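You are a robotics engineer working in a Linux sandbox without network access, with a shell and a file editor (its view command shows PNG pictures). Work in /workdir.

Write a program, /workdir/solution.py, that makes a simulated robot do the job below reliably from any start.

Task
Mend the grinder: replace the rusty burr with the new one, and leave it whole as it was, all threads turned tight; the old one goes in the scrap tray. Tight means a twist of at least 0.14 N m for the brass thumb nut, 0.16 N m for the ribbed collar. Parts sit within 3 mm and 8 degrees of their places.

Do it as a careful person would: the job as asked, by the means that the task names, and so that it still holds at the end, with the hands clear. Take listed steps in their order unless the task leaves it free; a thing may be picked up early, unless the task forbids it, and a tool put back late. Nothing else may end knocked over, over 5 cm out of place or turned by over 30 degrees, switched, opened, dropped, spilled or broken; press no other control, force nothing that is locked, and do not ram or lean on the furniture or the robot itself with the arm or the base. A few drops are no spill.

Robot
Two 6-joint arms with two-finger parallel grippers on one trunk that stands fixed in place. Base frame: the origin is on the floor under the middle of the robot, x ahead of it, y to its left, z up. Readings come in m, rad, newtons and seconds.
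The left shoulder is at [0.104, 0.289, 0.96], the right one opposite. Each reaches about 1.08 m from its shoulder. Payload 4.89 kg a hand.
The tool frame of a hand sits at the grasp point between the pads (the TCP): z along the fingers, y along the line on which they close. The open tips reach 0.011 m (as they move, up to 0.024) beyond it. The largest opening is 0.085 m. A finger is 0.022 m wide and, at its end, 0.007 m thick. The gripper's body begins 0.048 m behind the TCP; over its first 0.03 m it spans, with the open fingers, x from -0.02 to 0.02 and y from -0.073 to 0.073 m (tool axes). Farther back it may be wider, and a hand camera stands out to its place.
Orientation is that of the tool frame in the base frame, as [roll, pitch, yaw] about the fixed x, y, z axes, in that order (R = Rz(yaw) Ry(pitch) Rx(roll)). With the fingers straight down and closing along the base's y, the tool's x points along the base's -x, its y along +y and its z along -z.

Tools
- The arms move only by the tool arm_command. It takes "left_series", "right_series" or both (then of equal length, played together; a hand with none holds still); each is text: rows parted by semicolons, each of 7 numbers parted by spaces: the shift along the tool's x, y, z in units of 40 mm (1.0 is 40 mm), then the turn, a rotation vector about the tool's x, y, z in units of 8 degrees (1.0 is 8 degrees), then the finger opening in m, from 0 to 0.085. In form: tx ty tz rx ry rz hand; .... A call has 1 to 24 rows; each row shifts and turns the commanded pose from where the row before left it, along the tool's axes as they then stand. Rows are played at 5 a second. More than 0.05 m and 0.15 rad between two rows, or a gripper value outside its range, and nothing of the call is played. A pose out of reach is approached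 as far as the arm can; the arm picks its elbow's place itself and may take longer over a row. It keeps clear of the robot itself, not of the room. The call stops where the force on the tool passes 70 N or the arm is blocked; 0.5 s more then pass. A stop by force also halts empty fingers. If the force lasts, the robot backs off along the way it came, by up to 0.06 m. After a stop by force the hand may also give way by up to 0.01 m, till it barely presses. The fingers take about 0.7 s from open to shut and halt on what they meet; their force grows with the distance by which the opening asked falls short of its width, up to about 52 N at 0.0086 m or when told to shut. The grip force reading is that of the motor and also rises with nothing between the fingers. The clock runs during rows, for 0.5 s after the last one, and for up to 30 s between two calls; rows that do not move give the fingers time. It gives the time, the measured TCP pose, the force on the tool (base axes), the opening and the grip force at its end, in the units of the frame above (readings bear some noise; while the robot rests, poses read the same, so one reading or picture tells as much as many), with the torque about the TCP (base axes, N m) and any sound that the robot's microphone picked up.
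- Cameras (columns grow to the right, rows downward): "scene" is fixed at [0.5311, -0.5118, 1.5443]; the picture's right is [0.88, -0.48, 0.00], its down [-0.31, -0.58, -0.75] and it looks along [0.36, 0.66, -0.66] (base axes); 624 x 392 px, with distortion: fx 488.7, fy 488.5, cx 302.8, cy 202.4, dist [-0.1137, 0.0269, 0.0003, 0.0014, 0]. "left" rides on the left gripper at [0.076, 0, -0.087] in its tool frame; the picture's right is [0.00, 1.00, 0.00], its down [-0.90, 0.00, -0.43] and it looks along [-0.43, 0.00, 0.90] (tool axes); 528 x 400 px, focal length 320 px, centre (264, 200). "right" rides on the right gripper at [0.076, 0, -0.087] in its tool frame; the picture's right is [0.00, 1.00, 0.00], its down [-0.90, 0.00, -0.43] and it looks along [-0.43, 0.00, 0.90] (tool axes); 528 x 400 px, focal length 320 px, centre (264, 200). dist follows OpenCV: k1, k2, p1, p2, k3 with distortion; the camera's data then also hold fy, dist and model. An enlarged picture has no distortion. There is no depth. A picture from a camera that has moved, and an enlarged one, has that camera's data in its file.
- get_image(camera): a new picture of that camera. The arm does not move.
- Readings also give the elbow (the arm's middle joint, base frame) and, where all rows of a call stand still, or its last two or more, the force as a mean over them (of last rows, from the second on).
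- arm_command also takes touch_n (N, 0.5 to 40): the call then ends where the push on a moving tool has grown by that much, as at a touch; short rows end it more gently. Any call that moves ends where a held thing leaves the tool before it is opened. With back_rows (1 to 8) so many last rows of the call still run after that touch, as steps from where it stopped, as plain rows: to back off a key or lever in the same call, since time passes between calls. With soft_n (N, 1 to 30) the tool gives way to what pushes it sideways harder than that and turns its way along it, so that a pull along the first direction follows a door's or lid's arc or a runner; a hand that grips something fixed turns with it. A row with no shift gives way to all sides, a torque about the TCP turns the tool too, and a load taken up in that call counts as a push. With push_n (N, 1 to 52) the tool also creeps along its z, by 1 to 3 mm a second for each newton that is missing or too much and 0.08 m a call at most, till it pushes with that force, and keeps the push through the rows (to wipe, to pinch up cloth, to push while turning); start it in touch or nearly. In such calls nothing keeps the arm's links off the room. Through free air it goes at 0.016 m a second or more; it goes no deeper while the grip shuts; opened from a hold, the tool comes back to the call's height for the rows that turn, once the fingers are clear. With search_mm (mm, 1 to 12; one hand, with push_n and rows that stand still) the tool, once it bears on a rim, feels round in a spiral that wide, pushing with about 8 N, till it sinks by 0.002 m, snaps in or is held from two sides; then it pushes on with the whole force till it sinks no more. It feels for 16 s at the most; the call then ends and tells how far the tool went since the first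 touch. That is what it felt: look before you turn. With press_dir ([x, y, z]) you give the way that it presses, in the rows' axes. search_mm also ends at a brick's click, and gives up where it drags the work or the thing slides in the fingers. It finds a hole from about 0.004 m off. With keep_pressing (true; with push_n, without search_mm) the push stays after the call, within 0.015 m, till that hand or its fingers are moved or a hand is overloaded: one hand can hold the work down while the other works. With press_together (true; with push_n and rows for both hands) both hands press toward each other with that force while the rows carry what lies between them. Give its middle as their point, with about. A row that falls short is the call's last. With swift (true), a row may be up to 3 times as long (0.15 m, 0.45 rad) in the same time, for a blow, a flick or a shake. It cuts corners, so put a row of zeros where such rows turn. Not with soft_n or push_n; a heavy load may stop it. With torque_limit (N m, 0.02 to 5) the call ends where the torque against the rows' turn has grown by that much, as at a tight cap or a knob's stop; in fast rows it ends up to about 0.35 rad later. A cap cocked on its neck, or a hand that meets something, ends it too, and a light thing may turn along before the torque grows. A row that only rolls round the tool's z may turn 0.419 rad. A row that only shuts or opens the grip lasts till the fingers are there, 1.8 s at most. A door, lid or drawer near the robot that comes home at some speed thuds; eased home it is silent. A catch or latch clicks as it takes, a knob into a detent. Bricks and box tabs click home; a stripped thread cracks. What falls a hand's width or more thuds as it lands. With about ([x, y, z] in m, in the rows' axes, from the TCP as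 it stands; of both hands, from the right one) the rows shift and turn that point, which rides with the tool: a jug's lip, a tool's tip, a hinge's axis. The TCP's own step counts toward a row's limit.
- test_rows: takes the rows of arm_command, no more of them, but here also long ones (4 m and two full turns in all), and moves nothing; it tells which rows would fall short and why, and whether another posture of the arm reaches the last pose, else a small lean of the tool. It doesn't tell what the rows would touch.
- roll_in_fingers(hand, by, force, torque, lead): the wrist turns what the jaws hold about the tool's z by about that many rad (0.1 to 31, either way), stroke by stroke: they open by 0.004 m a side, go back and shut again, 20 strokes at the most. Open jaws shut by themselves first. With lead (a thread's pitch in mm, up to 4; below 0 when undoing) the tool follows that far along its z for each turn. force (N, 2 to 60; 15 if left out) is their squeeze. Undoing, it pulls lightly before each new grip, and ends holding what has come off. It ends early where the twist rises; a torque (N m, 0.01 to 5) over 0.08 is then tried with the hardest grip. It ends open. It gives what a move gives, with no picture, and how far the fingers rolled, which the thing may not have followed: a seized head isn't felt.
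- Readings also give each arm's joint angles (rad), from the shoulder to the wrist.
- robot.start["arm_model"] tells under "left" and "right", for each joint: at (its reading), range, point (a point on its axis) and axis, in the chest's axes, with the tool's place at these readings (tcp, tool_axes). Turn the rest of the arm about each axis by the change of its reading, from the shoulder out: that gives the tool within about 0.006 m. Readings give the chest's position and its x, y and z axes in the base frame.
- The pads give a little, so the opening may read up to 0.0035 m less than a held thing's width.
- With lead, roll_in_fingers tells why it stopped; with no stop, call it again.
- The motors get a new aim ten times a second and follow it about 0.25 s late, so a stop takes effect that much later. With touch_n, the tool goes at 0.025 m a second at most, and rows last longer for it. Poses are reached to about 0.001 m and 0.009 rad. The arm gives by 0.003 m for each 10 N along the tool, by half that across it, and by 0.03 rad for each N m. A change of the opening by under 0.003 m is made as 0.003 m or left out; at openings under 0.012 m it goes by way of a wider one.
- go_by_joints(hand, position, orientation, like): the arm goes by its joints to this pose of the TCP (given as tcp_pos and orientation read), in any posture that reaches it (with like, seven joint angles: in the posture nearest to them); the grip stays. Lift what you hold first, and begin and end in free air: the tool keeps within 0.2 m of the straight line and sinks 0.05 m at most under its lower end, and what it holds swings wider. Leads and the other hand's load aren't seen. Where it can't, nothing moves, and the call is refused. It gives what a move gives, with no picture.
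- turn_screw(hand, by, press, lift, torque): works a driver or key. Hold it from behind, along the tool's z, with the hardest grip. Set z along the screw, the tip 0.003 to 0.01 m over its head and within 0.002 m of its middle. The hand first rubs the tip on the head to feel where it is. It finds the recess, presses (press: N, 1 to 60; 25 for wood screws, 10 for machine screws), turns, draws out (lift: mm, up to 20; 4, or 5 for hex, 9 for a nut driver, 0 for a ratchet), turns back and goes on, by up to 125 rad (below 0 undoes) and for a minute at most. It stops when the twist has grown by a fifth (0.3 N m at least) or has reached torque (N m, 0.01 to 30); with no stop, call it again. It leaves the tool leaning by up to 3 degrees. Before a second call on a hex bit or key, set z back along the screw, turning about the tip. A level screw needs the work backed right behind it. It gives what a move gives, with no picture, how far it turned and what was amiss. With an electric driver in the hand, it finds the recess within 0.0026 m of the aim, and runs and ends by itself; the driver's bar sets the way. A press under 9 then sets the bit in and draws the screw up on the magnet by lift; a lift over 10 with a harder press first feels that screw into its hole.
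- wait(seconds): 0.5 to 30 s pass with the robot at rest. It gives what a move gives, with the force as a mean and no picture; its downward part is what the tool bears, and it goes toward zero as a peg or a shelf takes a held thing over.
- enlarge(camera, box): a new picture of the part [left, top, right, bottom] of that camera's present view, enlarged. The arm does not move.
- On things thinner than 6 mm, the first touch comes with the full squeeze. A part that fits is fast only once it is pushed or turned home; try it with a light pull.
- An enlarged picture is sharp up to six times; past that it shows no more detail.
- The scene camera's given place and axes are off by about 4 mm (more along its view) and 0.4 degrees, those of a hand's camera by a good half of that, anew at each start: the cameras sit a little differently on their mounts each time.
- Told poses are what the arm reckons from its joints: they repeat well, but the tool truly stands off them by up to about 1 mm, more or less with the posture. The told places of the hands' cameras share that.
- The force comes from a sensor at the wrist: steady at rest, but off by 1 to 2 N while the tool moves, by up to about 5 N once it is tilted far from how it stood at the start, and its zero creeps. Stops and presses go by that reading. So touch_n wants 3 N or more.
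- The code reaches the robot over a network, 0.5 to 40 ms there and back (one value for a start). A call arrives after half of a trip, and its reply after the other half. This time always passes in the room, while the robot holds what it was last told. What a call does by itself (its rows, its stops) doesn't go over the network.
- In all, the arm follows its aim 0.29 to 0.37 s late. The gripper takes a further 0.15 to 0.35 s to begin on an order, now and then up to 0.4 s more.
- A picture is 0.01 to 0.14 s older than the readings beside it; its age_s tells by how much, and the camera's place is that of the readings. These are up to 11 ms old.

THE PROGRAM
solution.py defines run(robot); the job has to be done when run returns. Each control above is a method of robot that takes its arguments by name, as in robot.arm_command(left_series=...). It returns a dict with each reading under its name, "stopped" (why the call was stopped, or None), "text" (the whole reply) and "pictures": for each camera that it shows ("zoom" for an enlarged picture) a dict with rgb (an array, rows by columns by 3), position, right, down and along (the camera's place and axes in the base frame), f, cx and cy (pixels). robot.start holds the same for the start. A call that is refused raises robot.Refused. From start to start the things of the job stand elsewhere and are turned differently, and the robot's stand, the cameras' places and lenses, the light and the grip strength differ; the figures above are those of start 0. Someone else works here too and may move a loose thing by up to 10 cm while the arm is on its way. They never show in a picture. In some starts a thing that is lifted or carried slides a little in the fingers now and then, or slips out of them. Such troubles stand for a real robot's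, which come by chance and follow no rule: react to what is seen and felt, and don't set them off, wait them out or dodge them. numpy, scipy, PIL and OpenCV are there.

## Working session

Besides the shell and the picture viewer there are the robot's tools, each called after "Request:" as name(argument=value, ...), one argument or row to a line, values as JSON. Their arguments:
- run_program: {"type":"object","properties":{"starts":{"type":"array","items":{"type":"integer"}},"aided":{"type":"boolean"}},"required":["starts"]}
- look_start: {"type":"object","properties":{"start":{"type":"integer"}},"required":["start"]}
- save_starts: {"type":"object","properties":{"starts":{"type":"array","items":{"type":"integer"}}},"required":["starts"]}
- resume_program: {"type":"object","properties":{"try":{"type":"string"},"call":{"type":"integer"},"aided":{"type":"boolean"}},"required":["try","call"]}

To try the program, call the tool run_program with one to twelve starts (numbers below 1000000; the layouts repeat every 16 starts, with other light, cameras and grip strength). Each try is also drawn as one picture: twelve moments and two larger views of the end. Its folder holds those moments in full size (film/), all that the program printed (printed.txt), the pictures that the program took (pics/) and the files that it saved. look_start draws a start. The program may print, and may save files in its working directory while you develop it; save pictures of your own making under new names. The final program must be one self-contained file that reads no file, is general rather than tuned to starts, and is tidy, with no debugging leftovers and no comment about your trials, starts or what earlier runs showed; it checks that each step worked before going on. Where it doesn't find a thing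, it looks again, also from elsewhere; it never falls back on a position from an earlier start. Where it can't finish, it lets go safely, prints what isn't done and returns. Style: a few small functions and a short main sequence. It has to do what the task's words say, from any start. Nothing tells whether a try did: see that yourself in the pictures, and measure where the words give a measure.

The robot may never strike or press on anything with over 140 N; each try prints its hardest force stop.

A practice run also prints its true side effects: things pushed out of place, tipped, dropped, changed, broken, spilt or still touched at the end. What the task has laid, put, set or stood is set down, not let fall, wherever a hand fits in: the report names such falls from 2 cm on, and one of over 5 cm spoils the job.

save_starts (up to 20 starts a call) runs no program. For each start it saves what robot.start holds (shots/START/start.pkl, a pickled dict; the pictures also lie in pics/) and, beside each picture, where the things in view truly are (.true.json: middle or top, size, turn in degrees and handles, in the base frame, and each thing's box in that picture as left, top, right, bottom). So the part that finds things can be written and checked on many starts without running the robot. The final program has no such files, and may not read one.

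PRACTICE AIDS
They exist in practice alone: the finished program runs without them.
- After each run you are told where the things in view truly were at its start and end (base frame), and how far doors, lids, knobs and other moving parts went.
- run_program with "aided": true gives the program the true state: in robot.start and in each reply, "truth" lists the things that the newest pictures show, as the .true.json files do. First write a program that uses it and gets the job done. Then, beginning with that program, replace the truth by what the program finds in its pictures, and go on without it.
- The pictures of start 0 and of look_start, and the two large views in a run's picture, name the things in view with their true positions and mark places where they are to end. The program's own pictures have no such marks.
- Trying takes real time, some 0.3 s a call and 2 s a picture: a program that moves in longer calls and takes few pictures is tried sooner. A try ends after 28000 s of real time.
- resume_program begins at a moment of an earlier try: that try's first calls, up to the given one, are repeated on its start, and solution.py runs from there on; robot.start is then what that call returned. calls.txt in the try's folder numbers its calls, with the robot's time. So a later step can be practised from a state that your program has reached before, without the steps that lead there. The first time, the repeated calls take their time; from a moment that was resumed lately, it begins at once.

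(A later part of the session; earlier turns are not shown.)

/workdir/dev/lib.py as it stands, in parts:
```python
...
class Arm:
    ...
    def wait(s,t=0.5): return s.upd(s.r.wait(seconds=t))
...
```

```bash
cd /workdir; sed -n 420,900p dev/main.py; cat dev/hook.py
```

```text
        seen, share = view.fit(FINGERTIPS, seen, (0.005, 0.005, 0.005, 0, 0, 0.004))
        if share > 0.6:
            self.mount = inv(seen) @ view.camera
            view.camera = self.pose @ self.mount
        return share > 0.6


# ---------------------------------------------------------------- the job

def hold_on(part, yaw, tilt):
    """The tool's pose in the frame of a part that it holds."""
    tool = downward(yaw, tilt)
    tips = tool[:3, 1] * part.aside - (0, 0, part.depth - 0.011 * np.sin(tilt))
    return frame(tips - fingertip(part.width) * tool[:3, 2]) @ tool


def vantage(pose, distance, yaw, tilt=0.18, ray=0.25):
    """The tool's pose from which its camera sees pose at this distance, past whatever it holds."""
    return frame(pose[:3, 3]) @ downward(yaw, tilt) @ frame(-CAMERA[:3, 3] - distance * np.array([-ray, 0, 1]))


class Job:
    """What is known of the bench, and the steps of the work."""

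    def __init__(self, robot):
        *self.stack, self.new_burr = make_parts()
        self.robot, self.neck, self.parts = robot, self.stack[0], self.stack[1:] + [self.new_burr]
        self.hand = self.grinder = self.tray = self.room = None

    # ---- where things are

    def seat_of(self, part):
        return raised(self.grinder, part.seat)

    def top(self):
        """The height of the grinder as far as it is built."""
        return TABLE + max(STUD_TOP, *(part.seat for part in self.stack))

    def rise(self, part, pose):
        """How far a part has to go up from pose to be clear of the grinder."""
        below = [other.seat for other in self.stack if other is not part]
        return max(0.01, TABLE + max(STUD_TOP, *below) + 0.008 + part.height - pose[2, 3])

    def is_on_axis(self, pose):
        return norm((pose - self.grinder)[:2, 3]) < 0.02 and pose[2, 3] > TABLE + BODY_TOP

    def clearance(self, points, but):
        """The least distance from these points to the grinder, the tray and the parts, but for one."""
        blocks = [(self.grinder @ frame((0, -0.0055, 0)), (0.05, 0.068), 0.008, TABLE + BODY_TOP),
                  (self.grinder, (0, 0), 0.004, TABLE + STUD_TOP)]
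        blocks += [(part.pose, (0, 0), part.radius, part.pose[2, 3])
                   for part in self.parts if part.pose is not None and part is not but and part is not self.hand.part]
        if self.tray is not None:
            blocks.append((self.tray, TRAY_SIZE / 2, 0, TABLE + 0.022))
        return min(np.maximum(norm(np.maximum(abs(apply(inv(pose), points)[:, :2]) - half, 0), axis=1) - radius,
                              points[:, 2] - top).min() for pose, half, radius, top in blocks)

    def go(self, goal):
        """Takes the hand to goal, over the top of the grinder unless it is already near."""
        hand = self.hand
        below = 0.035 + (hand.part.height if hand.part else 0)
        near = norm((goal - hand.aim)[:2, 3]) < 0.06
        hand.travel(goal, min(goal[2, 3], hand.aim[2, 3]) if near else self.top() + 0.015 + below)

    def overlook(self, number):
        """A view of the bench round the grinder, from one of several places."""
        ahead, aside, yaw = ((-0.1, -0.05, 0), (-0.05, -0.2, 0.3), (0, 0.1, -0.6), (0.03, -0.05, 0))[number % 4]
        self.go(vantage(upright(self.grinder[:3, 3] + (ahead, aside, 0)), 0.5, yaw, 0.2, 0.33))
        return self.hand.look()

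    def survey(self):
        view = self.overlook(0)
        self.room, tray = find_room(view, self.grinder[:3, 3]), find_tray(view, self.grinder[:3, 3])
        self.tray = self.tray if tray is None else tray
        self.grinder = find_heading(view, self.grinder)

    def seek(self, part):
        """Searches the whole bench for a part, from one place after another."""
        heights = [part.seat] if part is self.neck else [part.height, part.seat, BODY_TOP + part.height]
        for number in range(4):
            view = self.overlook(number)
            for height in heights[::-1] if part in self.stack else heights:
                centre = np.array([*self.grinder[:2, 3], TABLE + height])
                for place in view.search(part.outline, centre, 0.45 if height == part.height else 0.16, 4):
                    guess = upright(place, heading(self.grinder if part.pose is None else part.pose))
                    part.pose, last = self.hand.look(guess, 2 * part.radius).shows(part, guess), part.pose
                    if part.pose is not None:
                        return
                    part.pose = last
        raise Mishap(f'the {part.name} is nowhere to be seen')

    def go_and_see(self, part, turn):
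        """Looks from near by at the place where the part is expected; gives its pose if it is there."""
        hand = self.hand
        distance, ray = (0.17 + hand.part.height / 2, 0.25 - 2 * hand.part.radius) if hand.part else (0.18, 0.25)
        poses = [hand.eased(vantage(part.pose, distance, hand.bearing(part.pose) + turn + more, ray=ray))
                 for more in (0, 0.5, -0.5, 1, -1)]

        def freedom(pose):
            sightline = np.linspace(apply(pose, CAMERA[:3, 3]), part.pose[:3, 3], 12)[:-2]
            return min(0.015, self.clearance(np.vstack([apply(pose, hull(hand.opening)), sightline]), part))

        self.go(max(poses, key=freedom))
        view = hand.look(part.pose, 1.2 * part.radius + 0.008)
        guesses = [part.pose] + [upright(place, heading(part.pose))
                                 for place in view.search(part.outline, part.pose[:3, 3], 0.01, 2)]
        return next((pose for pose in (view.shows(part, guess) for guess in guesses) if pose is not None), None)

    def locate(self, part):
        """Finds a part exactly, and so the grinder if the part sits on it."""
        for turn in (0, 0.3, -0.5, 0):
            pose = None if part.pose is None else self.go_and_see(part, turn)
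            if pose is not None:
                break
            if turn != 0.3:
                self.seek(part)
        else:
            raise Mishap(f'the {part.name} cannot be made out')
        part.pose = pose if slant(pose) > 0.07 else upright(pose[:3, 3], heading(pose))
        if self.is_seated(part):
            self.grinder = upright((*pose[:2, 3], TABLE), heading(self.grinder))
            self.stack = [other for other in self.stack if other is not part] + [part]
            for other in self.stack[:-1]:
                other.pose = self.seat_of(other)
        elif part in self.stack and not self.is_over_seat(part):
            self.stack.remove(part)

    def is_seated(self, part):
        return abs(part.pose[2, 3] - TABLE - part.seat) < 0.002 and slant(part.pose) < 0.07

    def is_over_seat(self, part):
        x, y, z = (part.pose - self.seat_of(part))[:3, 3]
        return np.hypot(x, y) < 0.004 and -0.002 < z < 0.012 and slant(part.pose) < 0.07

    def locate_tray(self):
        hand = self.hand
        for number in range(-1, 4):
            if number < 0 and self.tray is not None:
                self.go(vantage(self.tray, 0.34, hand.bearing(self.tray)))
            tray = find_tray(hand.look() if number < 0 else self.overlook(number), self.grinder[:3, 3])
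            if tray is not None:
                self.tray = tray
                return
        raise Mishap('the scrap tray is nowhere to be seen')

    # ---- planning

    def strain(self, part, pose, hold):
        """How awkward it is to hold the part at pose in this way; infinite where it cannot be done."""
        hand, tool, on_axis = self.hand, pose @ hold, self.is_on_axis(pose)
        turned = abs(wrap(heading(tool) + np.pi - hand.bearing(tool)))
        if turned > 1.75 or not hand.reaches(raised(tool, self.rise(part, pose) if on_axis else 0.025)):
            return np.inf
        gap = 1.0 if on_axis else self.clearance(apply(tool, hull(part.width + 0.022)), part)
        return np.inf if gap < 0.001 else 0.1 * turned + slant(hold) + 30 * max(0.0, 0.012 - gap)

    def plan(self, part, goals):
        """The easiest hold that serves to take the part and to put it at one of the goals, and that goal."""
        options = []
        for tilt in [0] if part.pitch else np.arange(0, 0.6, 0.09):
            for yaw in np.arange(24) * np.pi / 12:
                hold = hold_on(part, yaw, tilt)
                strain = self.strain(part, part.pose, hold)
                if strain < np.inf:
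                    options += [(strain + self.strain(part, goal, hold), hold, goal) for goal in goals]
        strain, hold, goal = min(options, key=lambda option: option[0], default=(np.inf, None, None))
        if strain == np.inf:
            raise Mishap(f'no hold on the {part.name} is within reach')
        return hold, goal

    def free_spot(self, part, hold):
        """A place on the bench for a part held in this way: roomy, clear of the hand and near the grinder."""
        places, room = self.room
        for other in self.parts:
            if other is not part and other.pose is not None:
                room = np.minimum(room, norm((places - other.pose[:3, 3])[:, :2], axis=1) - other.radius - 0.01)
        cost = 0.1 * norm(places - self.grinder[:3, 3], axis=1) - np.minimum(room - part.radius, 0.028)
        for index in np.argsort(cost):
            if room[index] > part.radius + 0.008:
                spot = upright(places[index] + (0, 0, part.height), heading(part.pose))
                roomy = self.clearance(apply(spot @ hold, hull(part.width + 0.022)), part) > 0.01
                if roomy and self.strain(part, spot, hold) < np.inf:
                    return spot
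        raise Mishap(f'there is no room for the {part.name}')

    def seats(self, part):
        return [self.seat_of(part) @ upright((0, 0, 0), 2 * np.pi * k / part.ways) for k in range(part.ways)]

    # ---- handling

    def reach_for(self, part, hold):
        hand = self.hand
        hand.opening = part.width + 0.022
        self.go(raised(part.pose @ hold, 0.035))
        if hand.feel(part.pose @ hold):
            raise Mishap(f'the fingers met something on their way to the {part.name}')

    def take(self, part, hold):
        """Grips the part, unscrews it if need be and lifts it clear."""
        hand, fitted = self.hand, self.is_on_axis(part.pose)
        self.reach_for(part, hold)
        if part.pitch and self.is_over_seat(part):
            self.unscrew(part)
        else:
            hold = inv(part.pose) @ hand.pose
        hand.set_fingers(0)
        if abs(hand.read('opening') - part.width) > 0.003:
            raise Mishap(f'the fingers did not close on the {part.name}')
        hand.part, hand.hold, part.tight = part, hold, False
        self.stack = [other for other in self.stack if other is not part]
        if fitted and hand.feel(hand.eased(raised(hand.aim, self.rise(part, hand.pose @ inv(hold)))), 12):
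            raise Mishap(f'the {part.name} is caught')

    def check_hold(self):
        """Sees how the part lies in the fingers, where it may have slid or swung."""
        hand, part = self.hand, self.hand.part
        hand.move(hand.aim, rest=1)
        pads = frame((0, 0, fingertip(part.width) - 0.006))
        outline = apply(inv(hand.hold @ pads), part.outline)
        view = hand.look(hand.pose @ inv(hand.hold), 1.2 * part.radius + 0.008)
        slack = (0.002, 0.0002, 0.003, 0.003, 0.03, 0)
        fits = [view.fit(outline, start, slack) for start in
                (hand.pose @ pads, view.sweep(outline, hand.pose @ pads, (0.002, 0, 0.007, 0, 0.2, 0)))]
        pose, share = fits[1] if fits[1][1] > fits[0][1] + 0.1 else fits[0]
        moved = inv(hand.pose @ pads) @ pose
        if share > 0.3 and norm(apply(moved, outline) - outline, axis=2).max() > 0.001:
            hand.hold = hand.hold @ pads @ inv(moved) @ inv(pads)

    def lower(self, goal, beyond):
        """Lowers the held part toward goal till it bears; gives how far above goal that was."""
        hand = self.hand
        foot = np.array([0, 0, -hand.part.height])
        error = apply(hand.pose @ inv(hand.hold), foot) - apply(hand.aim @ inv(hand.hold), foot)
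        hand.feel(frame((-error[0], -error[1], -beyond)) @ goal @ hand.hold, 4)
        return (hand.pose @ inv(hand.hold) - goal)[2, 3]

    def let_go(self):
        hand, part = self.hand, self.hand.part
        if part:
            hand.part, part.pose = None, hand.pose @ inv(hand.hold)
        hand.set_fingers(min(WIDE_OPEN, (part.width if part else hand.read('opening')) + 0.022))
        hand.move(hand.eased(raised(hand.aim, 0.035)))

    def set_down(self, spot):
        hand = self.hand
        self.go(raised(spot, 0.025) @ hand.hold)
        self.check_hold()
        hand.move(raised(spot, 0.015) @ hand.hold, rest=1)
        if self.lower(spot, 0.012) > 0.005:
            raise Mishap(f'something is in the way of the {hand.part.name}')
        self.let_go()

    def insert(self, seat):
        """Lowers the held part onto its seat or the start of its thread, feeling round for the way in."""
        hand, part = self.hand, self.hand.part
        rise = self.rise(part, seat)
        self.go(raised(seat, rise) @ hand.hold)
        self.check_hold()
        if part.pitch and (slant(hand.hold) > 0.04 or norm(hand.hold[:2, 3]) > 0.0015):
            raise Mishap(f'the {part.name} has shifted in the fingers')
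        hand.move(raised(seat, rise) @ hand.hold, rest=1)
        for k in range(14):
            off = 0.0004 * np.sqrt(k) * np.array([np.cos(2.4 * k), np.sin(2.4 * k), 0])
            goal = seat @ upright(off, 0.03 * (0, 0, 1, -1)[k % 4] * (part.key is not None))
            if k:
                hand.move(raised(goal, min(rise, gap + 0.003)) @ hand.hold, rest=1)
            gap = self.lower(raised(goal, part.travel), 0.005) + part.travel
            if gap < part.travel + 0.002:
                return
        raise Mishap(f'the {part.name} does not go in')

    def unscrew(self, part):
        for _ in range(8):
            stop, _ = self.hand.roll(by=-31, force=60, lead=-1000 * part.pitch)
            if 'come off' in stop:
                return
            if stop or self.hand.pose[2, 3] - part.pose[2, 3] > 0.015 + fingertip(part.width) - part.depth:
                break
        raise Mishap(f'the {part.name} does not come off its thread')

    def screw_on(self, part):
        """Turns the part home, and then feels whether it bears the twist that it should."""
        hand, turned = self.hand, 0
        hand.part = None
        part.pose = self.seat_of(part)
        while turned < 2 * np.pi * part.travel / part.pitch + 8:
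            stop, rolled = hand.roll(by=31, force=30, lead=1000 * part.pitch, torque=part.twist + 0.08)
            turned += rolled + 1
            if stop:
                break
        hand.opening = part.width + 0.011
        part.tight = self.twist_borne(part) > part.twist + 0.02
        self.let_go()

    def twist_borne(self, part):
        """Turns on with the hardest grip till the twist is well over what is asked; gives that twist."""
        hand = self.hand
        if hand.read('joint angles')[-1] < -1.5:
            hand.move(hand.aim @ frame(turn=(0, 0, -1.5)))

        def twist():
            readings = []
            for _ in range(5):
                hand.note(self.robot.wait(seconds=0.5))
                readings.append(hand.read('wrist_torque')[2])
            return np.mean(readings)

        free = twist()
        hand.set_fingers(0)
        for _ in range(12):
            hand.move(hand.aim @ frame(turn=(0, 0, 0.03)))
            borne = twist() - free
            if borne > part.twist + 0.06:
                break
        return borne

    def recover(self):
        """After a mishap: puts down what the hand still holds and draws back."""
        hand, part = self.hand, self.hand.part
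        try:
            if part and not hand.feel(hand.eased(raised(hand.aim, 0.05)), 12):
                self.survey()
                self.set_down(self.free_spot(part, hand.hold))
                return
        except Mishap as mishap:
            print(mishap)
        self.let_go()

    # ---- the steps

    def repeat(self, part, is_done, act):
        """Acts on a part till a look at it shows that the step is done."""
        for _ in range(TRIES):
            try:
                self.locate(part)
                if is_done():
                    return
                act()
            except Mishap as mishap:
                print(mishap)
                self.recover()
        self.locate(part)
        if not is_done():
            raise Mishap(f'giving up on the {part.name}')

    def begin(self):
        """Finds the grinder, chooses the hand, and finds the rest with that hand's camera."""
        pictures = (self.robot.get_image(camera='scene') if k else self.robot.start for k in range(3))
        found = (find_grinder(reply['pictures']['scene']) for reply in pictures)
        self.grinder = next((pose for pose in found if pose is not None), None)
        if self.grinder is None:
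            raise Mishap('the grinder is nowhere to be seen')
        hands = [Hand(self.robot, side) for side in ('left', 'right')]
        self.hand, idle = sorted(hands, key=lambda hand: norm(self.grinder[:3, 3] - hand.shoulder))
        self.take_over(self.hand, idle)
        if self.stretch(idle) < self.stretch(self.hand):
            self.take_over(idle, self.hand)

    def stretch(self, hand):
        """How near this hand comes to the end of its reach in the job."""
        spans = [norm((pose[:3, 3] - hand.shoulder)[:2]) for pose in (self.grinder, self.new_burr.pose, self.tray)]
        return max(spans[0] - 0.89, spans[1] - 1.0, spans[2] - 1.04, 0)

    def take_over(self, hand, idle):
        """Moves one hand out of the way and readies the other."""
        idle.travel(frame(idle.shoulder * (1, 1.2, 1) + (0.34, 0, 0.19)) @ downward(0, 0), 1.1)
        self.hand, hand.opening = hand, WIDE_OPEN
        if not any(hand.calibrate(self.overlook(number)) for number in range(4)):
            raise Mishap('the camera does not show the fingers')
        self.seek(self.stack[-1])
        self.grinder = upright((*self.stack[-1].pose[:2, 3], TABLE), heading(self.grinder))
        self.survey()
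        for part in self.stack:
            part.pose = self.seat_of(part)
        self.seek(self.new_burr)
        if self.tray is None:
            self.locate_tray()

    def put_aside(self, part):
        def act():
            hold, _ = self.plan(part, [part.pose])
            spot = self.free_spot(part, hold)
            self.take(part, hold)
            self.set_down(spot)

        self.survey()
        self.repeat(part, lambda: part.pose[2, 3] < TABLE + part.height + 0.008 and slant(part.pose) == 0, act)

    def scrap(self, part):
        def spots():
            return [raised(self.tray, part.height) @ upright((0, 0, 0), k * np.pi / 4) for k in range(8)]

        def act():
            hold, _ = self.plan(part, spots())
            self.take(part, hold)
            self.locate_tray()
            self.set_down(min(spots(), key=lambda spot: self.strain(part, spot, hold)))

        def is_done():
            return all(abs((inv(self.tray) @ part.pose)[:2, 3]) < TRAY_SIZE / 2 - 0.01)

        self.survey()
        self.repeat(part, is_done, act)

    def mount(self, part):
        def act():
            if part.pitch and self.is_over_seat(part) and not part.tight:
                self.reach_for(part, self.plan(part, [part.pose])[0])
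            else:
                hold, _ = self.plan(part, self.seats(part))
                self.take(part, hold)
                self.locate(self.stack[-1])
                if part.key is not None:
                    self.grinder = find_heading(self.hand.look(), self.grinder)
                self.insert(min(self.seats(part), key=lambda seat: self.strain(part, seat, hold)))
            self.screw_on(part) if part.pitch else self.let_go()

        self.repeat(part, lambda: self.is_seated(part) and (part.tight or not part.pitch), act)

    def stand_clear(self):
        if self.hand:
            self.go(frame(self.hand.shoulder * (1, 0.8, 1) + (0.4, 0, 0.15)) @ downward(0, 0))


def run(robot):
    job = Job(robot)
    old_burr, *others = job.stack[1:]
    steps = [('find the things', job.begin, ())]
    steps += [(f'take off the {part.name}', job.put_aside, (part,)) for part in others[::-1]]
    steps += [('scrap the rusty burr', job.scrap, (old_burr,))]
    steps += [(f'fit the {part.name}', job.mount, (part,)) for part in [job.new_burr, *others]]
    try:
        while steps:
            _, step, arguments = steps[0]
            step(*arguments)
            steps.pop(0)
        print('The grinder is mended.')
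    except (Mishap, robot.Refused) as mishap:
        print(f'Stopped: {mishap}. Not done: ' + ', '.join(name for name, _, _ in steps))
    job.stand_clear()


# ======== development logging only ========
import pickle as _pk, sys as _sys, traceback as _tb, time as _tm
np.set_printoptions(precision=2, suppress=True, linewidth=200)
_run = run
_L = dict(n=0, t=0, truth={}, views=[], last=None)
_NAME = {'rusty burr': 'rusty burr', 'thumb nut': 'brass thumb nut', 'ring burr': 'ring burr', 'collar': 'ribbed collar', 'hopper': 'bean hopper', 'lid': 'hopper lid', 'new burr': 'new burr', 'neck': 'coffee grinder'}
def _say(*a): print(f"[{_L['n']} {_L['t']:.0f}s]", *a)
class _Robot:
    def __init__(s, r): s._r = r; s.start = r.start; s.Refused = r.Refused
    def __getattr__(s, k):
        f = getattr(s._r, k)
        def g(**kw):
            _L['n'] += 1
            r = f(**kw); _L['t'] = r.get('time', _L['t']); _L['last'] = r
            if r.get('pictures'):
                for t in r.get('truth') or []: _L['truth'][t['name']] = (t, _L['n'])
            if k == 'roll_in_fingers': _say('  roll', kw['by'], 'rolled', r.get('fingers rolled'), 'z', r[kw['hand'] + '_tcp_pos'][2], 'F', r[kw['hand'] + '_contact_force'], (r['stopped'] or '')[:70])
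            elif r['stopped'] and 'touch_n' not in kw: _say('  STOP', r['stopped'][:150])
            snd = [l for l in r['text'].split('\n') if 'sound' in l.lower() or 'heard' in l.lower()]
            if snd: _say('  SOUND', snd)
            return r
        return g
def _truth(part):
    for k, (t, n) in _L['truth'].items():
        if n == _L['n'] and (k == _NAME[part.name] or (part.name == 'rusty burr' and ('old' in k or 'rust' in k)) or (part.name == 'ring burr' and ('outer' in k or 'ring' in k))): return t
def _wrap(cls, name, after=None, before=None):
    f = getattr(cls, name)
    def g(s, *a, **k):
        b = before(s, *a) if before else None
        r = f(s, *a, **k)
        if after: after(s, r, b, *a)
        return r
    setattr(cls, name, g)
def _look(s, v, b, *a):
    _L['views'].append(dict(n=_L['n'], camera=v.camera.copy(), tool=s.pose.copy(), f=v.focal, c=v.centre, at=a[0].copy() if a else None, held=s.part and s.part.name, hold=s.hold, by=_sys._getframe(2).f_code.co_name, truth=_L['last'].get('truth')))
_wrap(Hand, 'look', _look)
_wrap(Hand, 'calibrate', lambda s, r, b, v: _say('calibrate', s.side, r, (s.mount - CAMERA)[:3, 3] * 1e3))
def _fit(s, r, b, *a): _L['share'] = r[1]; _L['fit'] = r[0]
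_wrap(View, 'fit', _fit)
def _shows(s, r, b, part, guess):
    _L['views'][-1].setdefault('shows', []).append((part.name, guess.copy(), _L['fit'].copy(), _L['share'], r is not None))
    if r is None: _say('    no', part.name, guess[:3, 3] * 1e3, 'share %.2f' % _L['share'])
    else: _L['raw'] = r.copy()
_wrap(View, 'shows', _shows)
def _located(s, r, b, part):
    t = _truth(part); p = _L['raw']; e = ''
    if t and part.name != 'neck': e = f"err {(p[:3, 3] - [*t['centre'][:2], t['foot_top_z'][1]]) * 1e3} yaw {np.degrees(heading(p)):.1f} true {t['yaw']} tilt {t['tilt']}"
    d = '' if b is None else (p - b)[:3, 3] * 1e3
    _say('located', part.name, p[:3, 3] * 1e3, 'sl %.1f share %.2f' % (np.degrees(slant(p)), _L['share']), 'vs expected', d, e, 'SEATED' if s.is_seated(part) else '', 'G %.1f' % np.degrees(heading(s.grinder)))
_wrap(Job, 'locate', _located, lambda s, part: None if part.pose is None else part.pose.copy())
_wrap(Job, 'seek', lambda s, r, b, part: _say('sought', part.name, part.pose[:3, 3] * 1e3, 'share %.2f' % _L['share']))
def _held(s, r, b):
    h = s.hand; d = inv(h.hold) - inv(b); raw = inv(h.pose) @ _L['fit']
    _say('  hold', h.part.name, 'in tool', inv(b)[:3, 3] * 1e3, 'changed', d[:3, 3] * 1e3, 'turn %.1f' % np.degrees(Rotation.from_matrix((b @ inv(h.hold))[:3, :3]).magnitude()), 'share %.2f' % _L['share'], 'op', h.read('opening'), 'ff', h.read('finger_force'))
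_wrap(Job, 'check_hold', _held, lambda s: s.hand.hold.copy())
_wrap(Job, 'lower', lambda s, r, b, *a: _say('  lower gap %.1f' % (r * 1e3), 'F', s.hand.read('contact_force'), bool(s.hand.reply['stopped'])))
_wrap(Job, 'twist_borne', lambda s, r, b, *a: _say('  twist borne %.3f' % r, 'z', s.hand.read('tcp_pos')[2]))
_wrap(Job, 'take', lambda s, r, b, part, hold: _say('  took', part.name, 'tilt %.0f' % np.degrees(slant(hold)), 'op', s.hand.read('opening'), 'ff', s.hand.read('finger_force')))
for _k in ('put_aside', 'scrap', 'mount'): _wrap(Job, _k, None, lambda s, part, k=_k: _say('=====', k, part.name))
_wrap(Job, 'recover', None, lambda s: _say('RECOVER holding', s.hand.part and s.hand.part.name, s.hand.read('tcp_pos'), 'ff', s.hand.read('finger_force')))
def run(robot):
    t0 = _tm.process_time()
    try: _run(_Robot(robot))
    except Exception: _tb.print_exc(file=_sys.stdout)
    finally:
        _say('end; cpu %.0f' % (_tm.process_time() - t0)); _pk.dump(_L['views'], open('views.pkl', 'wb'))
```

```bash
cd /workdir; cat runs/015_start4/printed.txt | cut -c1-230; ls runs/015_start4
```

```text
[3 5s] calibrate left True [-1.82  3.82  1.59]
[6 7s]     no lid [949.65   3.22 846.5 ] share 0.17
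[7 7s]     no lid [ 766.45 -135.98  846.5 ] share 0.26
[8 7s]     no lid [ 769.65 -141.58  846.5 ] share 0.25
[9 7s]     no lid [ 778.45 -131.18  846.5 ] share 0.26
[10 7s] sought lid [878.23  75.76 936.04] share 0.71
[15 10s] sought new burr [718.09 -54.06 772.82] share 0.81
[15 10s] ===== put_aside lid
[19 15s]     no lid [878.23  75.76 935.5 ] share 0.23
[19 15s] located lid [880.63  75.14 935.39] sl 0.6 share 0.99 vs expected [ 2.39 -0.62 -0.11] err [ -0.37   0.14 -19.61] yaw -107.4 true -107.0 tilt 0 SEATED G -107.4
[23 21s]   took lid tilt 5 op 0.0228 ff 41.9
[28 27s]   hold lid in tool [-0.07 -1.1  27.63] changed [-0.04  0.83 -0.39] turn 0.7 share 0.58 op 0.0228 ff 41.9
[30 30s]   lower gap 0.5 F [-0.1, -0.1, 1.3] True
[34 34s] located lid [749.13 115.26 748.33] sl 1.2 share 0.93 vs expected [ 0.62 -0.11 -0.63] err [  0.13   0.26 -19.67] yaw -107.4 true -107.0 tilt 0  G -107.4
[34 34s] ===== put_aside hopper
[39 40s] located hopper [880.11  75.33 935.07] sl 0.3 share 0.99 vs expected [-0.52  0.19  1.07] err [-0.89  0.33  1.07] yaw -107.4 true -107.0 tilt 0 SEATED G -107.2
[43 48s]   took hopper tilt 0 op 0.004 ff 38.7
[48 54s]   hold hopper in tool [ -0.53 -40.09  -2.14] changed [-0.26  0.2   1.43] turn 0.1 share 0.71 op 0.004 ff 38.2
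[50 58s]   lower gap 0.1 F [0.4, 0.3, 0.8] True
[54 62s] located hopper [800.22 -64.17 810.86] sl 0.2 share 0.99 vs expected [-0.56  0.32  0.76] err [-0.78  0.83  0.86] yaw -107.4 true -108.0 tilt 0  G -107.2
[54 62s] ===== put_aside collar
[59 68s] located collar [880.25  75.35 876.76] sl 0.2 share 0.95 vs expected [0.14 0.02 0.36] err [-0.75  0.35  0.76] yaw -107.2 true -107.0 tilt 0 SEATED G -107.4
[62 146s]   roll -31 rolled -15.184 z 0.8769 F [0.0, 0.0, -0.3] 
[63 180s]   roll -31 rolled -6.283 z 0.884 F [0.3, 0.3, -0.5] it has come off its thread and is still held
[65 183s]   took collar tilt 0 op 0.056 ff 41.2
[70 193s]   hold collar in tool [-0. -0. -4.] changed [ 0.03 -0.04  1.43] turn 0.6 share 0.82 op 0.056 ff 41.3
[72 196s]   lower gap 0.2 F [0.6, 0.1, 1.3] True
[76 200s] located collar [689.83  25.06 778.16] sl 0.2 share 0.95 vs expected [-0.71  0.26  0.98] err [-1.17  1.06  1.16] yaw -106.9 true -107.0 tilt 0  G -107.4
[76 200s] ===== put_aside ring burr
[81 206s] located ring burr [880.56  75.11 860.12] sl 0.7 share 0.77 vs expected [ 0.31 -0.24  0.12] err [-0.44  0.11  0.12] yaw -106.9 true -107.0 tilt 0 SEATED G -107.2
[85 215s]   took ring burr tilt 0 op 0.0392 ff 42.2
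[90 221s]   hold ring burr in tool [-0.73  0.65 14.08] changed [0. 0. 0.] turn 0.0 share 0.86 op 0.0392 ff 41.6
[92 225s]   lower gap 0.0 F [0.7, -0.6, 0.8] True
[96 229s] located ring burr [ 709.95 -135.04  765.04] sl 0.3 share 0.90 vs expected [-0.27 -0.76  0.02] err [-0.05  0.96  0.04] yaw -106.7 true -107.0 tilt 0  G -107.2
[96 229s] ===== put_aside thumb nut
[101 235s] located thumb nut [880.24  75.37 879.72] sl 0.8 share 0.91 vs expected [-0.32  0.26  0.72] err [-0.76  0.37  0.72] yaw -107.2 true -107.0 tilt 0 SEATED G -107.2
[104 312s]   roll -31 rolled -15.184 z 0.8946 F [0.5, 0.0, -0.1] 
[105 379s]   roll -31 rolled -12.566 z 0.8971 F [0.6, 0.1, -0.4] 
[106 443s]   roll -31 rolled -12.566 z 0.9032 F [0.5, -0.4, -0.5] it has come off its thread and is still held
[108 445s]   took thumb nut tilt 0 op 0.0204 ff 42.2
[113 454s]   hold thumb nut in tool [-0.   -0.   11.93] changed [-0.41 -0.06  1.71] turn 0.3 share 0.87 op 0.0204 ff 41.6
[115 457s]   lower gap 0.2 F [0.6, -0.3, 0.9] True
[119 461s] located thumb nut [679.88 165.35 754.34] sl 0.5 share 0.99 vs expected [-0.42  0.05  0.18] err [-0.12  0.35  0.34] yaw -106.9 true -107.0 tilt 0  G -107.2
[122 466s]   took thumb nut tilt 0 op 0.0204 ff 42.1
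[125 468s]   hold thumb nut in tool [ 0.53  0.75 11.96] changed [ 0.04 -0.62 -0.72] turn 0.9 share 0.72 op 0.0204 ff 41.7
[127 471s]   lower gap 1.2 F [0.5, 0.0, 0.2] True
[131 475s] located thumb nut [680.89 164.38 754.37] sl 0.4 share 0.98 vs expected [ 0.35 -0.13 -0.79] err [-1.11  0.38  0.37] yaw -107.4 true -108.0 tilt 0  G -107.2
[131 475s] ===== scrap rusty burr
[136 481s] located rusty burr [880.3   75.02 865.26] sl 0.0 share 0.86 vs expected [ 0.06 -0.34  0.26] err [-0.7   0.02  0.26] yaw -106.9 true -107.0 tilt 0 SEATED G -106.8
[140 489s]   took rusty burr tilt 15 op 0.0176 ff 41.8
[146 496s]   hold rusty burr in tool [-2.76 -0.63 14.4 ] changed [-0.7   0.33  0.79] turn 0.2 share 0.72 op 0.0176 ff 42.1
[148 499s]   lower gap -0.3 F [1.2, -0.3, 0.8] True
[152 503s] located rusty burr [ 841.26 -176.89  773.76] sl 0.4 share 0.97 vs expected [0.15 0.54 0.11] err [ 0.26  0.11 -0.24] yaw -111.6 true -112.0 tilt 0  G -106.8
[152 503s] ===== mount new burr
[156 507s] located new burr [720.41 -54.22 770.91] sl 0.2 share 1.00 vs expected [ 2.32 -0.16 -1.91] err [-0.59  0.78  0.91] yaw -133.1 true -44.0 tilt 0  G -106.8
[159 512s]   took new burr tilt 0 op 0.0176 ff 42.1
[163 518s] located neck [880.63  75.68 849.47] sl 0.4 share 0.88 vs expected [0.32 0.65 0.67]  SEATED G -106.8
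[167 522s]   hold new burr in tool [-0.27  0.81 11.29] changed [0. 0. 0.] turn 0.0 share 0.52 op 0.0176 ff 41.9
[169 527s]   lower gap 0.9 F [-0.5, 0.0, 1.1] True
[173 531s] located new burr [880.71  75.16 865.94] sl 0.3 share 0.94 vs expected [ 0.09 -0.54  0.02] err [-0.29  1.16  0.94] yaw -107.5 true -18.0 tilt 0 SEATED G -107.4
[173 531s] ===== mount thumb nut
[176 536s] located thumb nut [681.15 164.22 754.35] sl 0.4 share 0.98 vs expected [ 0.26 -0.16 -0.02] err [-0.85  0.22  0.35] yaw -107.4 true -108.0 tilt 0  G -107.4
[179 541s]   took thumb nut tilt 0 op 0.0204 ff 41.9
[182 545s] located new burr [880.62  75.2  866.12] sl 0.1 share 0.95 vs expected [-0.09  0.04  0.18] err [-0.38  1.2   1.12] yaw -107.7 true -18.0 tilt 0 SEATED G -107.4
[185 548s]   hold thumb nut in tool [ 0.26  0.27 10.95] changed [0. 0. 0.] turn 0.0 share 0.86 op 0.0204 ff 42.1
[187 551s]   lower gap -0.5 F [1.1, -0.4, 1.0] True
[188 618s]   roll 31 rolled 18.326 z 0.8931 F [0.6, 0.0, 0.3] 
[189 684s]   roll 31 rolled 15.708 z 0.8917 F [0.8, 0.3, 0.4] 
[190 720s]   roll 31 rolled 3.962 z 0.8908 F [0.5, -0.1, 0.4] the twist at the wrist rose to the torque asked for
[268 798s]   twist borne 0.062 z 0.8903
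[272 801s] located thumb nut [880.67  75.29 879.47] sl 0.6 share 0.91 vs expected [0.05 0.09 0.47] err [-0.33  0.29  0.47] yaw -107.4 true -137.0 tilt 0 SEATED G -107.4
[275 818s]   roll 31 rolled 0.0 z 0.891 F [0.4, -0.1, 0.0] the twist at the wrist rose to the torque asked for
[353 896s]   twist borne -0.008 z 0.8916
[357 900s] located thumb nut [880.38  75.33 879.21] sl 0.6 share 0.91 vs expected [-0.3   0.04  0.21] err [-0.62  0.33  0.21] yaw -107.4 true -141.0 tilt 0 SEATED G -107.4
[360 917s]   roll 31 rolled 0.0 z 0.8913 F [0.9, 0.3, 0.0] the twist at the wrist rose to the torque asked for
[438 995s]   twist borne -0.016 z 0.8913
[442 1000s] located thumb nut [880.4   75.54 879.44] sl 0.6 share 0.93 vs expected [0.03 0.21 0.44] err [-0.6   0.54  0.44] yaw -107.4 true -143.0 tilt 0 SEATED G -107.4
[445 1017s]   roll 31 rolled 0.0 z 0.8913 F [0.9, 0.2, 0.0] the twist at the wrist rose to the torque asked for
[523 1096s]   twist borne 0.002 z 0.8911
[527 1100s] located thumb nut [880.34  75.4  879.41] sl 0.5 share 0.93 vs expected [-0.06 -0.14  0.41] err [-0.66  0.4   0.41] yaw -107.4 true -146.0 tilt 0 SEATED G -107.4
[530 1116s]   roll 31 rolled 0.0 z 0.8912 F [0.8, 0.3, 0.3] the twist at the wrist rose to the torque asked for
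[560 1147s]   twist borne 0.204 z 0.8911
[564 1150s] located thumb nut [880.6   75.34 879.43] sl 0.6 share 0.91 vs expected [ 0.26 -0.06  0.43] err [-0.4   0.34  0.43] yaw -107.4 true -147.0 tilt 0 SEATED G -107.4
[564 1150s] ===== mount ring burr
[567 1154s] located ring burr [ 709.84 -134.92  765.15] sl 0.5 share 0.93 vs expected [-0.1   0.12  0.11] err [-0.16  1.08  0.15] yaw -106.6 true -107.0 tilt 0  G -107.4
the fingers did not close on the ring burr
[570 1160s] RECOVER holding None [0.7111, -0.1355, 0.7785] ff 31.4
[574 1164s]     no ring burr [ 709.84 -134.92  765.15] share 0.15
[578 1168s] sought ring burr [725.3  -72.85 765.23] share 0.91
[581 1172s] located ring burr [726.61 -73.38 765.04] sl 0.3 share 0.89 vs expected [16.77 61.54 -0.11] err [-0.39  0.62  0.04] yaw -96.7 true -98.0 tilt 0  G -107.4
[584 1178s]   took ring burr tilt 0 op 0.0396 ff 42.1
[587 1182s] located thumb nut [880.38  75.18 879.44] sl 0.7 share 0.86 vs expected [-0.22 -0.17  0.01] err [-0.62  0.18  0.44] yaw -107.4 true -147.0 tilt 0 SEATED G -107.4
[591 1185s]   hold ring burr in tool [ 1.14  0.42 13.26] changed [0. 0. 0.] turn 0.0 share 0.84 op 0.0396 ff 41.2
[593 1189s]   lower gap 0.2 F [1.0, 0.0, 0.6] True
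[597 1193s] located ring burr [880.75  75.31 860.08] sl 0.8 share 0.79 vs expected [ 0.06 -0.1  -0.16] err [-0.25  1.31  0.08] yaw -107.4 true -108.0 tilt 0 SEATED G -107.4
[597 1193s] ===== mount collar
[600 1196s] located collar [689.75  25.15 778.18] sl 0.1 share 0.94 vs expected [-0.08  0.1   0.02] err [-1.25  1.15  1.18] yaw -106.9 true -107.0 tilt 0  G -107.4
[603 1202s]   took collar tilt 0 op 0.058 ff 41.9
[606 1207s] located ring burr [880.77  75.   860.25] sl 0.7 share 0.83 vs expected [ 0.02 -0.31  0.17] err [-0.23  1.    0.25] yaw -107.3 true -108.0 tilt 0 SEATED G -107.4
[609 1210s]   hold collar in tool [ 0.54  0.56 -3.78] changed [-0.65 -0.52  0.71] turn 0.6 share 0.83 op 0.058 ff 41.3
[611 1214s]   lower gap -0.6 F [1.2, -0.4, 0.5] True
[612 1282s]   roll 31 rolled 17.977 z 0.8759 F [0.9, -0.5, -0.2] 
[613 1307s]   roll 31 rolled 0.663 z 0.8768 F [0.8, 0.3, 0.0] the twist at the wrist rose to the torque asked for
[649 1343s]   twist borne 0.466 z 0.8769
[653 1348s] located collar [880.33  75.63 877.01] sl 0.3 share 0.96 vs expected [-0.44  0.63  0.61] err [-0.67  0.63  1.01] yaw -107.4 true -108.0 tilt 0 SEATED G -107.4
[653 1348s] ===== mount hopper
[656 1351s] located hopper [800.04 -64.28 810.96] sl 0.2 share 0.98 vs expected [-0.18 -0.11  0.11] err [-0.96  0.72  0.96] yaw -107.4 true -108.0 tilt 0  G -107.4
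[659 1357s]   took hopper tilt 0 op 0.0044 ff 38.8
[662 1361s] located collar [879.94  75.39 876.72] sl 0.4 share 0.94 vs expected [-0.39 -0.24 -0.29] err [-1.06  0.39  0.72] yaw -107.4 true -108.0 tilt 0 SEATED G -107.4
[665 1364s]   hold hopper in tool [  0.82 -39.35  -0.72] changed [-1.13 -0.06  0.13] turn 0.3 share 0.68 op 0.0044 ff 38.6
[667 1368s]   lower gap 0.8 F [0.5, 0.2, 0.5] True
[671 1372s] located hopper [880.15  74.64 934.94] sl 0.2 share 1.00 vs expected [ 0.45 -0.97  0.19] err [-0.85  0.64  0.94] yaw -107.3 true -107.0 tilt 0 SEATED G -107.4
[671 1372s] ===== mount lid
[674 1376s] located lid [749.01 115.16 748.1 ] sl 1.2 share 0.90 vs expected [-0.12 -0.1  -0.23] err [  0.01   0.16 -19.9 ] yaw -107.4 true -107.0 tilt 0  G -107.4
[677 1381s]   took lid tilt 5 op 0.0228 ff 41.8
[680 1386s] located hopper [880.12  74.79 934.79] sl 0.3 share 0.78 vs expected [-0.04  0.15 -0.14] err [-0.88  0.79  0.79] yaw -107.3 true -107.0 tilt 0 SEATED G -107.4
[683 1389s]   hold lid in tool [ 0.29 -0.21 27.98] changed [0. 0. 0.] turn 0.0 share 0.78 op 0.0228 ff 42.0
[685 1392s]   lower gap -0.4 F [0.6, -0.1, 1.1] True
[689 1396s] located lid [880.31  74.93 935.52] sl 0.6 share 0.99 vs expected [-0.56  0.06  0.43] err [  0.31  -0.07 -19.48] yaw -107.4 true -107.0 tilt 0 SEATED G -107.4
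The grinder is mended.
[690 1400s] end; cpu 17
calls.txt
film
film.png
pics
printed.txt
solution.py
views.pkl
```

```bash
cd /workdir; sed -n 186,204p runs/015_start4/calls.txt | cut -c1-220; cat > solution.py <<'EOF'
import numpy as np
def run(robot):
    def T(r): return r['left_wrist_torque'][2]
    def yaw():
        r = robot.get_image(camera='left')
        for t in r['truth']:
            if 'nut' in t['name']: print('   nut', t['yaw'], t['foot_top_z'], {k: v for k, v in t.items() if k not in ('name','yaw','box','centre','size','foot_top_z')})
    print(robot.start['text'])
    yaw()
    print('free', [T(robot.wait(seconds=0.5)) for _ in range(8)])
    print('free 3s', [T(robot.wait(seconds=3)) for _ in range(4)])
    r = robot.arm_command(left_series='0 0 0 0 0 0 0'); print('shut', T(r), r['left_opening'], r['left_finger_force'], r['left_joint angles'][-1])
    print('held', [T(robot.wait(seconds=0.5)) for _ in range(5)])
    for k in range(8):
        r = robot.arm_command(left_series='0 0 0 0 0 0.215 0')
        print(k, T(r), [T(robot.wait(seconds=0.5)) for _ in range(5)], r['left_joint angles'][-1], r['left_opening'], r['left_contact_force'])
    yaw()
    for lim in (0.16, 0.2, 0.24, 0.3):
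        robot.arm_command(left_series='0 0 0 0 0 0 0.032')
        robot.arm_command(left_series='0 0 0 0 0 -2 0.032')
        r = robot.arm_command(left_series='0 0 0 0 0 0 0'); j = r['left_joint angles'][-1]
        r = robot.arm_command(left_series=';'.join(['0 0 0 0 0 0.15 0'] * 20), torque_limit=lim)
        print('limit', lim, r['stopped'], T(r), [T(robot.wait(seconds=0.5)) for _ in range(5)], r['left_joint angles'][-1] - j)
        yaw()
    print(r['text'])
    robot.arm_command(left_series='0 0 0 0 0 0 0.032')
EOF
```

```text
186 549.2 s arm_command
187 550.7 s arm_command
188 618.0 s roll_in_fingers
189 683.8 s roll_in_fingers
190 719.8 s roll_in_fingers
191 720.9 s wait
192 721.9 s wait
193 722.9 s wait
194 723.9 s wait
195 724.9 s wait
196 726.4 s arm_command
197 727.2 s arm_command
198 728.2 s wait
199 729.2 s wait
200 730.3 s wait
201 731.3 s wait
202 732.3 s wait
203 733.1 s arm_command
204 734.1 s wait
```

Request:
resume_program(
  try="runs/015_start4",
  call=190,
  aided=true,
)

```text
start 4: the program ran to its end; ended at 842 s after 109 calls; force stops 0; side effects: none; picture: runs/016_start4/film.png
truly, at the start (base frame, m): coffee grinder middle [0.876, 0.076, 0.808], turned -107.0 degrees; new burr middle [0.721, -0.055, 0.755], turned -44.0 degrees; bean hopper middle [0.881, 0.075, 0.899], turned -107.0 degrees; hopper lid middle [0.881, 0.075, 0.941], turned -107.0 degrees; ribbed collar middle [0.881, 0.075, 0.857], turned -107.0 degrees; scrap top [0.841, -0.179, 0.744], turned -156.0 degrees
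truly, at the end (base frame, m): coffee grinder middle [0.876, 0.076, 0.808], turned -107.0 degrees; new burr middle [0.881, 0.074, 0.85], turned -19.0 degrees; ring burr middle [0.71, -0.136, 0.752], turned -107.0 degrees; bean hopper middle [0.801, -0.065, 0.775], turned -108.0 degrees; hopper lid middle [0.749, 0.115, 0.754], turned -107.0 degrees; brass thumb nut middle [0.881, 0.075, 0.872], turned -137.0 degrees; ribbed collar middle [0.691, 0.024, 0.758], turned -107.0 degrees; rusty burr middle [0.841, -0.177, 0.759], turned -112.0 degrees; scrap top [0.841, -0.179, 0.744], turned -156.0 degrees; scrap tray middle [0.841, -0.179, 0.751], turned -156.0 degrees; yellow plug middle [0.836, 0.365, 0.746], turned -90.0 degrees; grinder leaflet middle [1.158, -0.139, 0.873], turned -79.0 degrees; yellow lead middle [0.969, 0.385, 0.742]; yellow plug middle [0.836, 0.405, 0.746], turned -90.0 degrees; purple plug middle [0.836, 0.44, 0.746], turned -90.0 degrees; purple lead middle [0.969, 0.46, 0.742]
truly, parts that move: spares box lid flap turns from 90 (shut) to 0 (open) degrees: 0 at the start, 0 to 0 on the way, 0 at the end; spares box left lid wing turns from 90 (shut) to 0 (open) degrees: 0 at the start, 0 to 0 on the way, 0 at the end; spares box lid turns from 90 (shut) to 0 (open) degrees: 0 at the start, 0 to 0 on the way, 0 at the end; spares box right lid wing turns from 90 (shut) to 0 (open) degrees: 0 at the start, 0 to 0 on the way, 0 at the end
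0, 0.0, 0.01, 0.0]
free 3s [0.01, -0.01, 0.0, 0.0]
shut 0.02 0.0204 41.6 0.569
held [0.02, -0.02, -0.04, 0.01, -0.04]
0 0.24 [0.15, 0.11, 0.04, 0.07, 0.01] 0.55 0.0204 [0.8, -0.2, 0.9]
1 0.29 [0.14, 0.13, 0.06, 0.09, 0.06] 0.518 0.0204 [0.8, -0.3, -0.3]
2 0.36 [0.17, 0.19, 0.09, 0.14, 0.08] 0.492 0.0204 [0.1, -0.5, 0.0]
3 0.35 [0.21, 0.18, 0.09, 0.16, 0.1] 0.457 0.0204 [0.3, -0.8, 0.1]
4 0.39 [0.21, 0.14, 0.12, 0.1, 0.13] 0.436 0.0204 [0.0, 0.0, 0.4]
5 0.33 [0.18, 0.15, 0.11, 0.06, 0.09] 0.403 0.0208 [-0.3, -0.1, -0.1]
6 0.3 [0.14, 0.14, 0.15, 0.16, 0.14] 0.372 0.0208 [0.6, -0.5, 0.2]
7 0.3 [0.14, 0.1, 0.09, 0.12, 0.13] 0.335 0.0208 [-0.4, -0.6, -0.1]
   nut -136.0 [0.865, 0.879] {'tilt': 0}
limit 0.16 stopped in row 5 (left hand): the torque grew by the amount asked; the commanded pose is now the measured one -0.23 [-0.03, -0.03, -0.01, -0.04, -0.03] -0.07899999999999996
   nut -136.0 [0.865, 0.879] {'tilt': 0}
limit 0.2 stopped in row 3 (left hand): the torque grew by the amount asked; the commanded pose is now the measured one -0.17 [-0.07, -0.05, -0.02, 0.01, 0.02] -0.009000000000000008
   nut -136.0 [0.865, 0.879] {'tilt': 0}
limit 0.24 stopped in row 5 (left hand): the torque grew by the amount asked; the commanded pose is now the measured one -0.13 [-0.05, -0.02, -0.01, -0.02, -0.02] -0.07299999999999995
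   nut -136.0 [0.865, 0.879] {'tilt': 0}
limit 0.3 stopped in row 17 (left hand): the torque grew by the amount asked; the commanded pose is now the measured one -0.05 [-0.02, -0.01, 0.0, 0.0, 0.01] -0.32100000000000006
   nut -137.0 [0.865, 0.879] {'tilt': 0}
time: 835.9
left_tcp_pos: [0.8816, 0.0757, 0.8907]
left_orientation: [3.141, -0.005, -2.407]
left_contact_force: [-0.2, -0.4, 0.1]
left_wrist_torque: [-0.18, -0.09, -0.05]
left_opening: 0.0204
left_finger_force: 41.5
left_joint angles: [0.244, 1.157, 0.0, 0.408, 1.564, 1.567, 0.979]
left_elbow: [0.436, 0.3189, 1.131]
right_tcp_pos: [0.4001, -0.5037, 1.1497]
right_orientation: [-3.141, 0.0, 3.141]
right_contact_force: [0.3, 0.5, 0.0]
right_wrist_torque: [-0.04, 0.03, 0.0]
right_opening: 0.0852
right_finger_force: 0.1
right_joint angles: [-0.634, -0.401, 0.0, 1.869, 1.466, 1.571, -0.634]
right_elbow: [-0.07, -0.316, 1.351]
left joints allow a turn about the tool's z of: [4.014, -1.92]
chest position: [0.0, -0.0002, 0.9601]
chest axes: [[1.0, 0.0, 0.0], [0.0, 1.0, 0.0], [0.0, 0.0, 1.0]]
stopped in row 17 (left hand): the torque grew by the amount asked; the commanded pose is now the measured one
```

```bash
cd /workdir; cat > solution.py <<'EOF'
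import numpy as np
def run(robot):
    def show(tag, r):
        print(tag, r['time'], r['left_tcp_pos'], r['left_orientation'], 'stopped:', r['stopped'])
        print('    ', [l for l in r['text'].split('\n') if not l.startswith(('left_', 'right_', 'chest', 'time'))], [k for k in r if not k.startswith(('left_', 'right_', 'chest'))])
    show('start', robot.start)
    show('out 0.36', robot.arm_command(left_series=';'.join(['-1 0 0 0 0 0 0.085'] * 7)))
    show('out +0.2', robot.arm_command(left_series=';'.join(['-1 0 0 0 0 0 0.085'] * 6)))
    show('back 0.04', robot.arm_command(left_series='1 0 0 0 0 0 0.085;0 0 0 0 0 0 0.085;0 0 0 0 0 0 0.085'))
    show('back 0.2', robot.arm_command(left_series=';'.join(['1 0 0 0 0 0 0.085'] * 5)))
    show('rest', robot.arm_command(left_series='0 0 0 0 0 0 0.085;0 0 0 0 0 0 0.085'))
    show('in 0.6', robot.arm_command(left_series=';'.join(['1 0 0 0 0 0 0.085'] * 15)))
    show('rest', robot.arm_command(left_series='0 0 0 0 0 0 0.085;0 0 0 0 0 0 0.085'))
    show('out 0.4', robot.arm_command(left_series=';'.join(['-1 0 0 0 0 0 0.085'] * 10)))
    show('roll', robot.arm_command(left_series=';'.join(['0 0 0 0 0 1 0.085'] * 24)))
    show('roll back', robot.arm_command(left_series=';'.join(['0 0 0 0 0 -1 0.085'] * 5)))
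    show('rest', robot.arm_command(left_series='0 0 0 0 0 0 0.085;0 0 0 0 0 0 0.085'))
EOF
```

```text
(no output)
```

Request:
run_program(
  starts=[0],
  aided=true,
)

```text
start 0: the program ran to its end; ended at 22 s after 11 calls; force stops 0; side effects: none; picture: runs/017_start0/film.png
truly, at the start (base frame, m): coffee grinder middle [0.891, 0.194, 0.808], turned -70.0 degrees; new burr middle [0.739, -0.005, 0.755], turned -120.0 degrees; bean hopper middle [0.896, 0.196, 0.899], turned -70.0 degrees; hopper lid middle [0.896, 0.196, 0.941], turned -70.0 degrees; ribbed collar middle [0.896, 0.196, 0.857], turned -70.0 degrees; scrap top [0.878, -0.025, 0.744], turned -46.0 degrees
truly, at the end (base frame, m): coffee grinder middle [0.891, 0.194, 0.808], turned -70.0 degrees; new burr middle [0.739, -0.005, 0.755], turned -120.0 degrees; bean hopper middle [0.896, 0.196, 0.899], turned -70.0 degrees; hopper lid middle [0.896, 0.196, 0.941], turned -70.0 degrees; ribbed collar middle [0.896, 0.196, 0.857], turned -70.0 degrees; scrap top [0.878, -0.025, 0.744], turned -46.0 degrees; yellow plug middle [0.836, 0.515, 0.746], turned -90.0 degrees
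t the tool's z of: [2.793, -3.142]"] ['stopped', 'text', 'time', "left joints allow a turn about the tool's z of", 'truth', 'pictures']
back 0.2 6.4 [0.63, 0.458, 1.1395] [-3.141, 0.005, -3.14] stopped: None
     ["left joints allow a turn about the tool's z of: [2.618, -3.316]"] ['stopped', 'text', 'time', "left joints allow a turn about the tool's z of", 'truth', 'pictures']
rest 7.5 [0.6305, 0.4579, 1.1394] [-3.141, 0.002, -3.14] stopped: None
     ["left joints allow a turn about the tool's z of: [2.618, -3.316]"] ['stopped', 'text', 'time', "left joints allow a turn about the tool's z of", 'truth', 'pictures']
in 0.6 10.4 [0.2309, 0.4575, 1.1373] [-3.141, 0.003, -3.142] stopped: None
     ["left hand out of reach, approached as far as the arm can: row 11 (row 11: the arm would meet the robot's body; short by 0.04 m and 0.0 rad)", "left joints allow a turn about the tool's z of: [1.92, 0.0]"] ['stopped', 'text', 'time', 'left hand out of reach, approached as far as the arm can', "left joints allow a turn about the tool's z of", 'truth', 'pictures']
rest 11.5 [0.2309, 0.4576, 1.1375] [-3.141, 0.003, -3.14] stopped: None
     ["left joints allow a turn about the tool's z of: [1.92, 0.0]"] ['stopped', 'text', 'time', "left joints allow a turn about the tool's z of", 'truth', 'pictures']
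out 0.4 14.2 [0.6309, 0.4575, 1.1391] [-3.142, 0.0, 3.142] stopped: None
     ["left joints allow a turn about the tool's z of: [2.618, -3.316]"] ['stopped', 'text', 'time', "left joints allow a turn about the tool's z of", 'truth', 'pictures']
roll 19.1 [0.631, 0.4562, 1.1393] [-3.138, -0.007, 0.381] stopped: None
     ['left hand out of reach, approached as far as the arm can: row 21 (row 21: joint 6 at its end (1 is at the shoulder); short by 0.001 m and 0.14 rad)', "left joints allow a turn about the tool's z of: [0.0, -6.109]"] ['stopped', 'text', 'time', 'left hand out of reach, approached as far as the arm can', "left joints allow a turn about the tool's z of", 'truth', 'pictures']
roll back 20.8 [0.631, 0.4563, 1.1394] [-3.138, -0.007, 1.077] stopped: None
     ["left joints allow a turn about the tool's z of: [0.698, -5.411]"] ['stopped', 'text', 'time', "left joints allow a turn about the tool's z of", 'truth', 'pictures']
rest 21.9 [0.631, 0.4563, 1.1393] [-3.138, -0.007, 1.077] stopped: None
     ["left joints allow a turn about the tool's z of: [0.698, -5.411]"] ['stopped', 'text', 'time', "left joints allow a turn about the tool's z of", 'truth', 'pictures']
```

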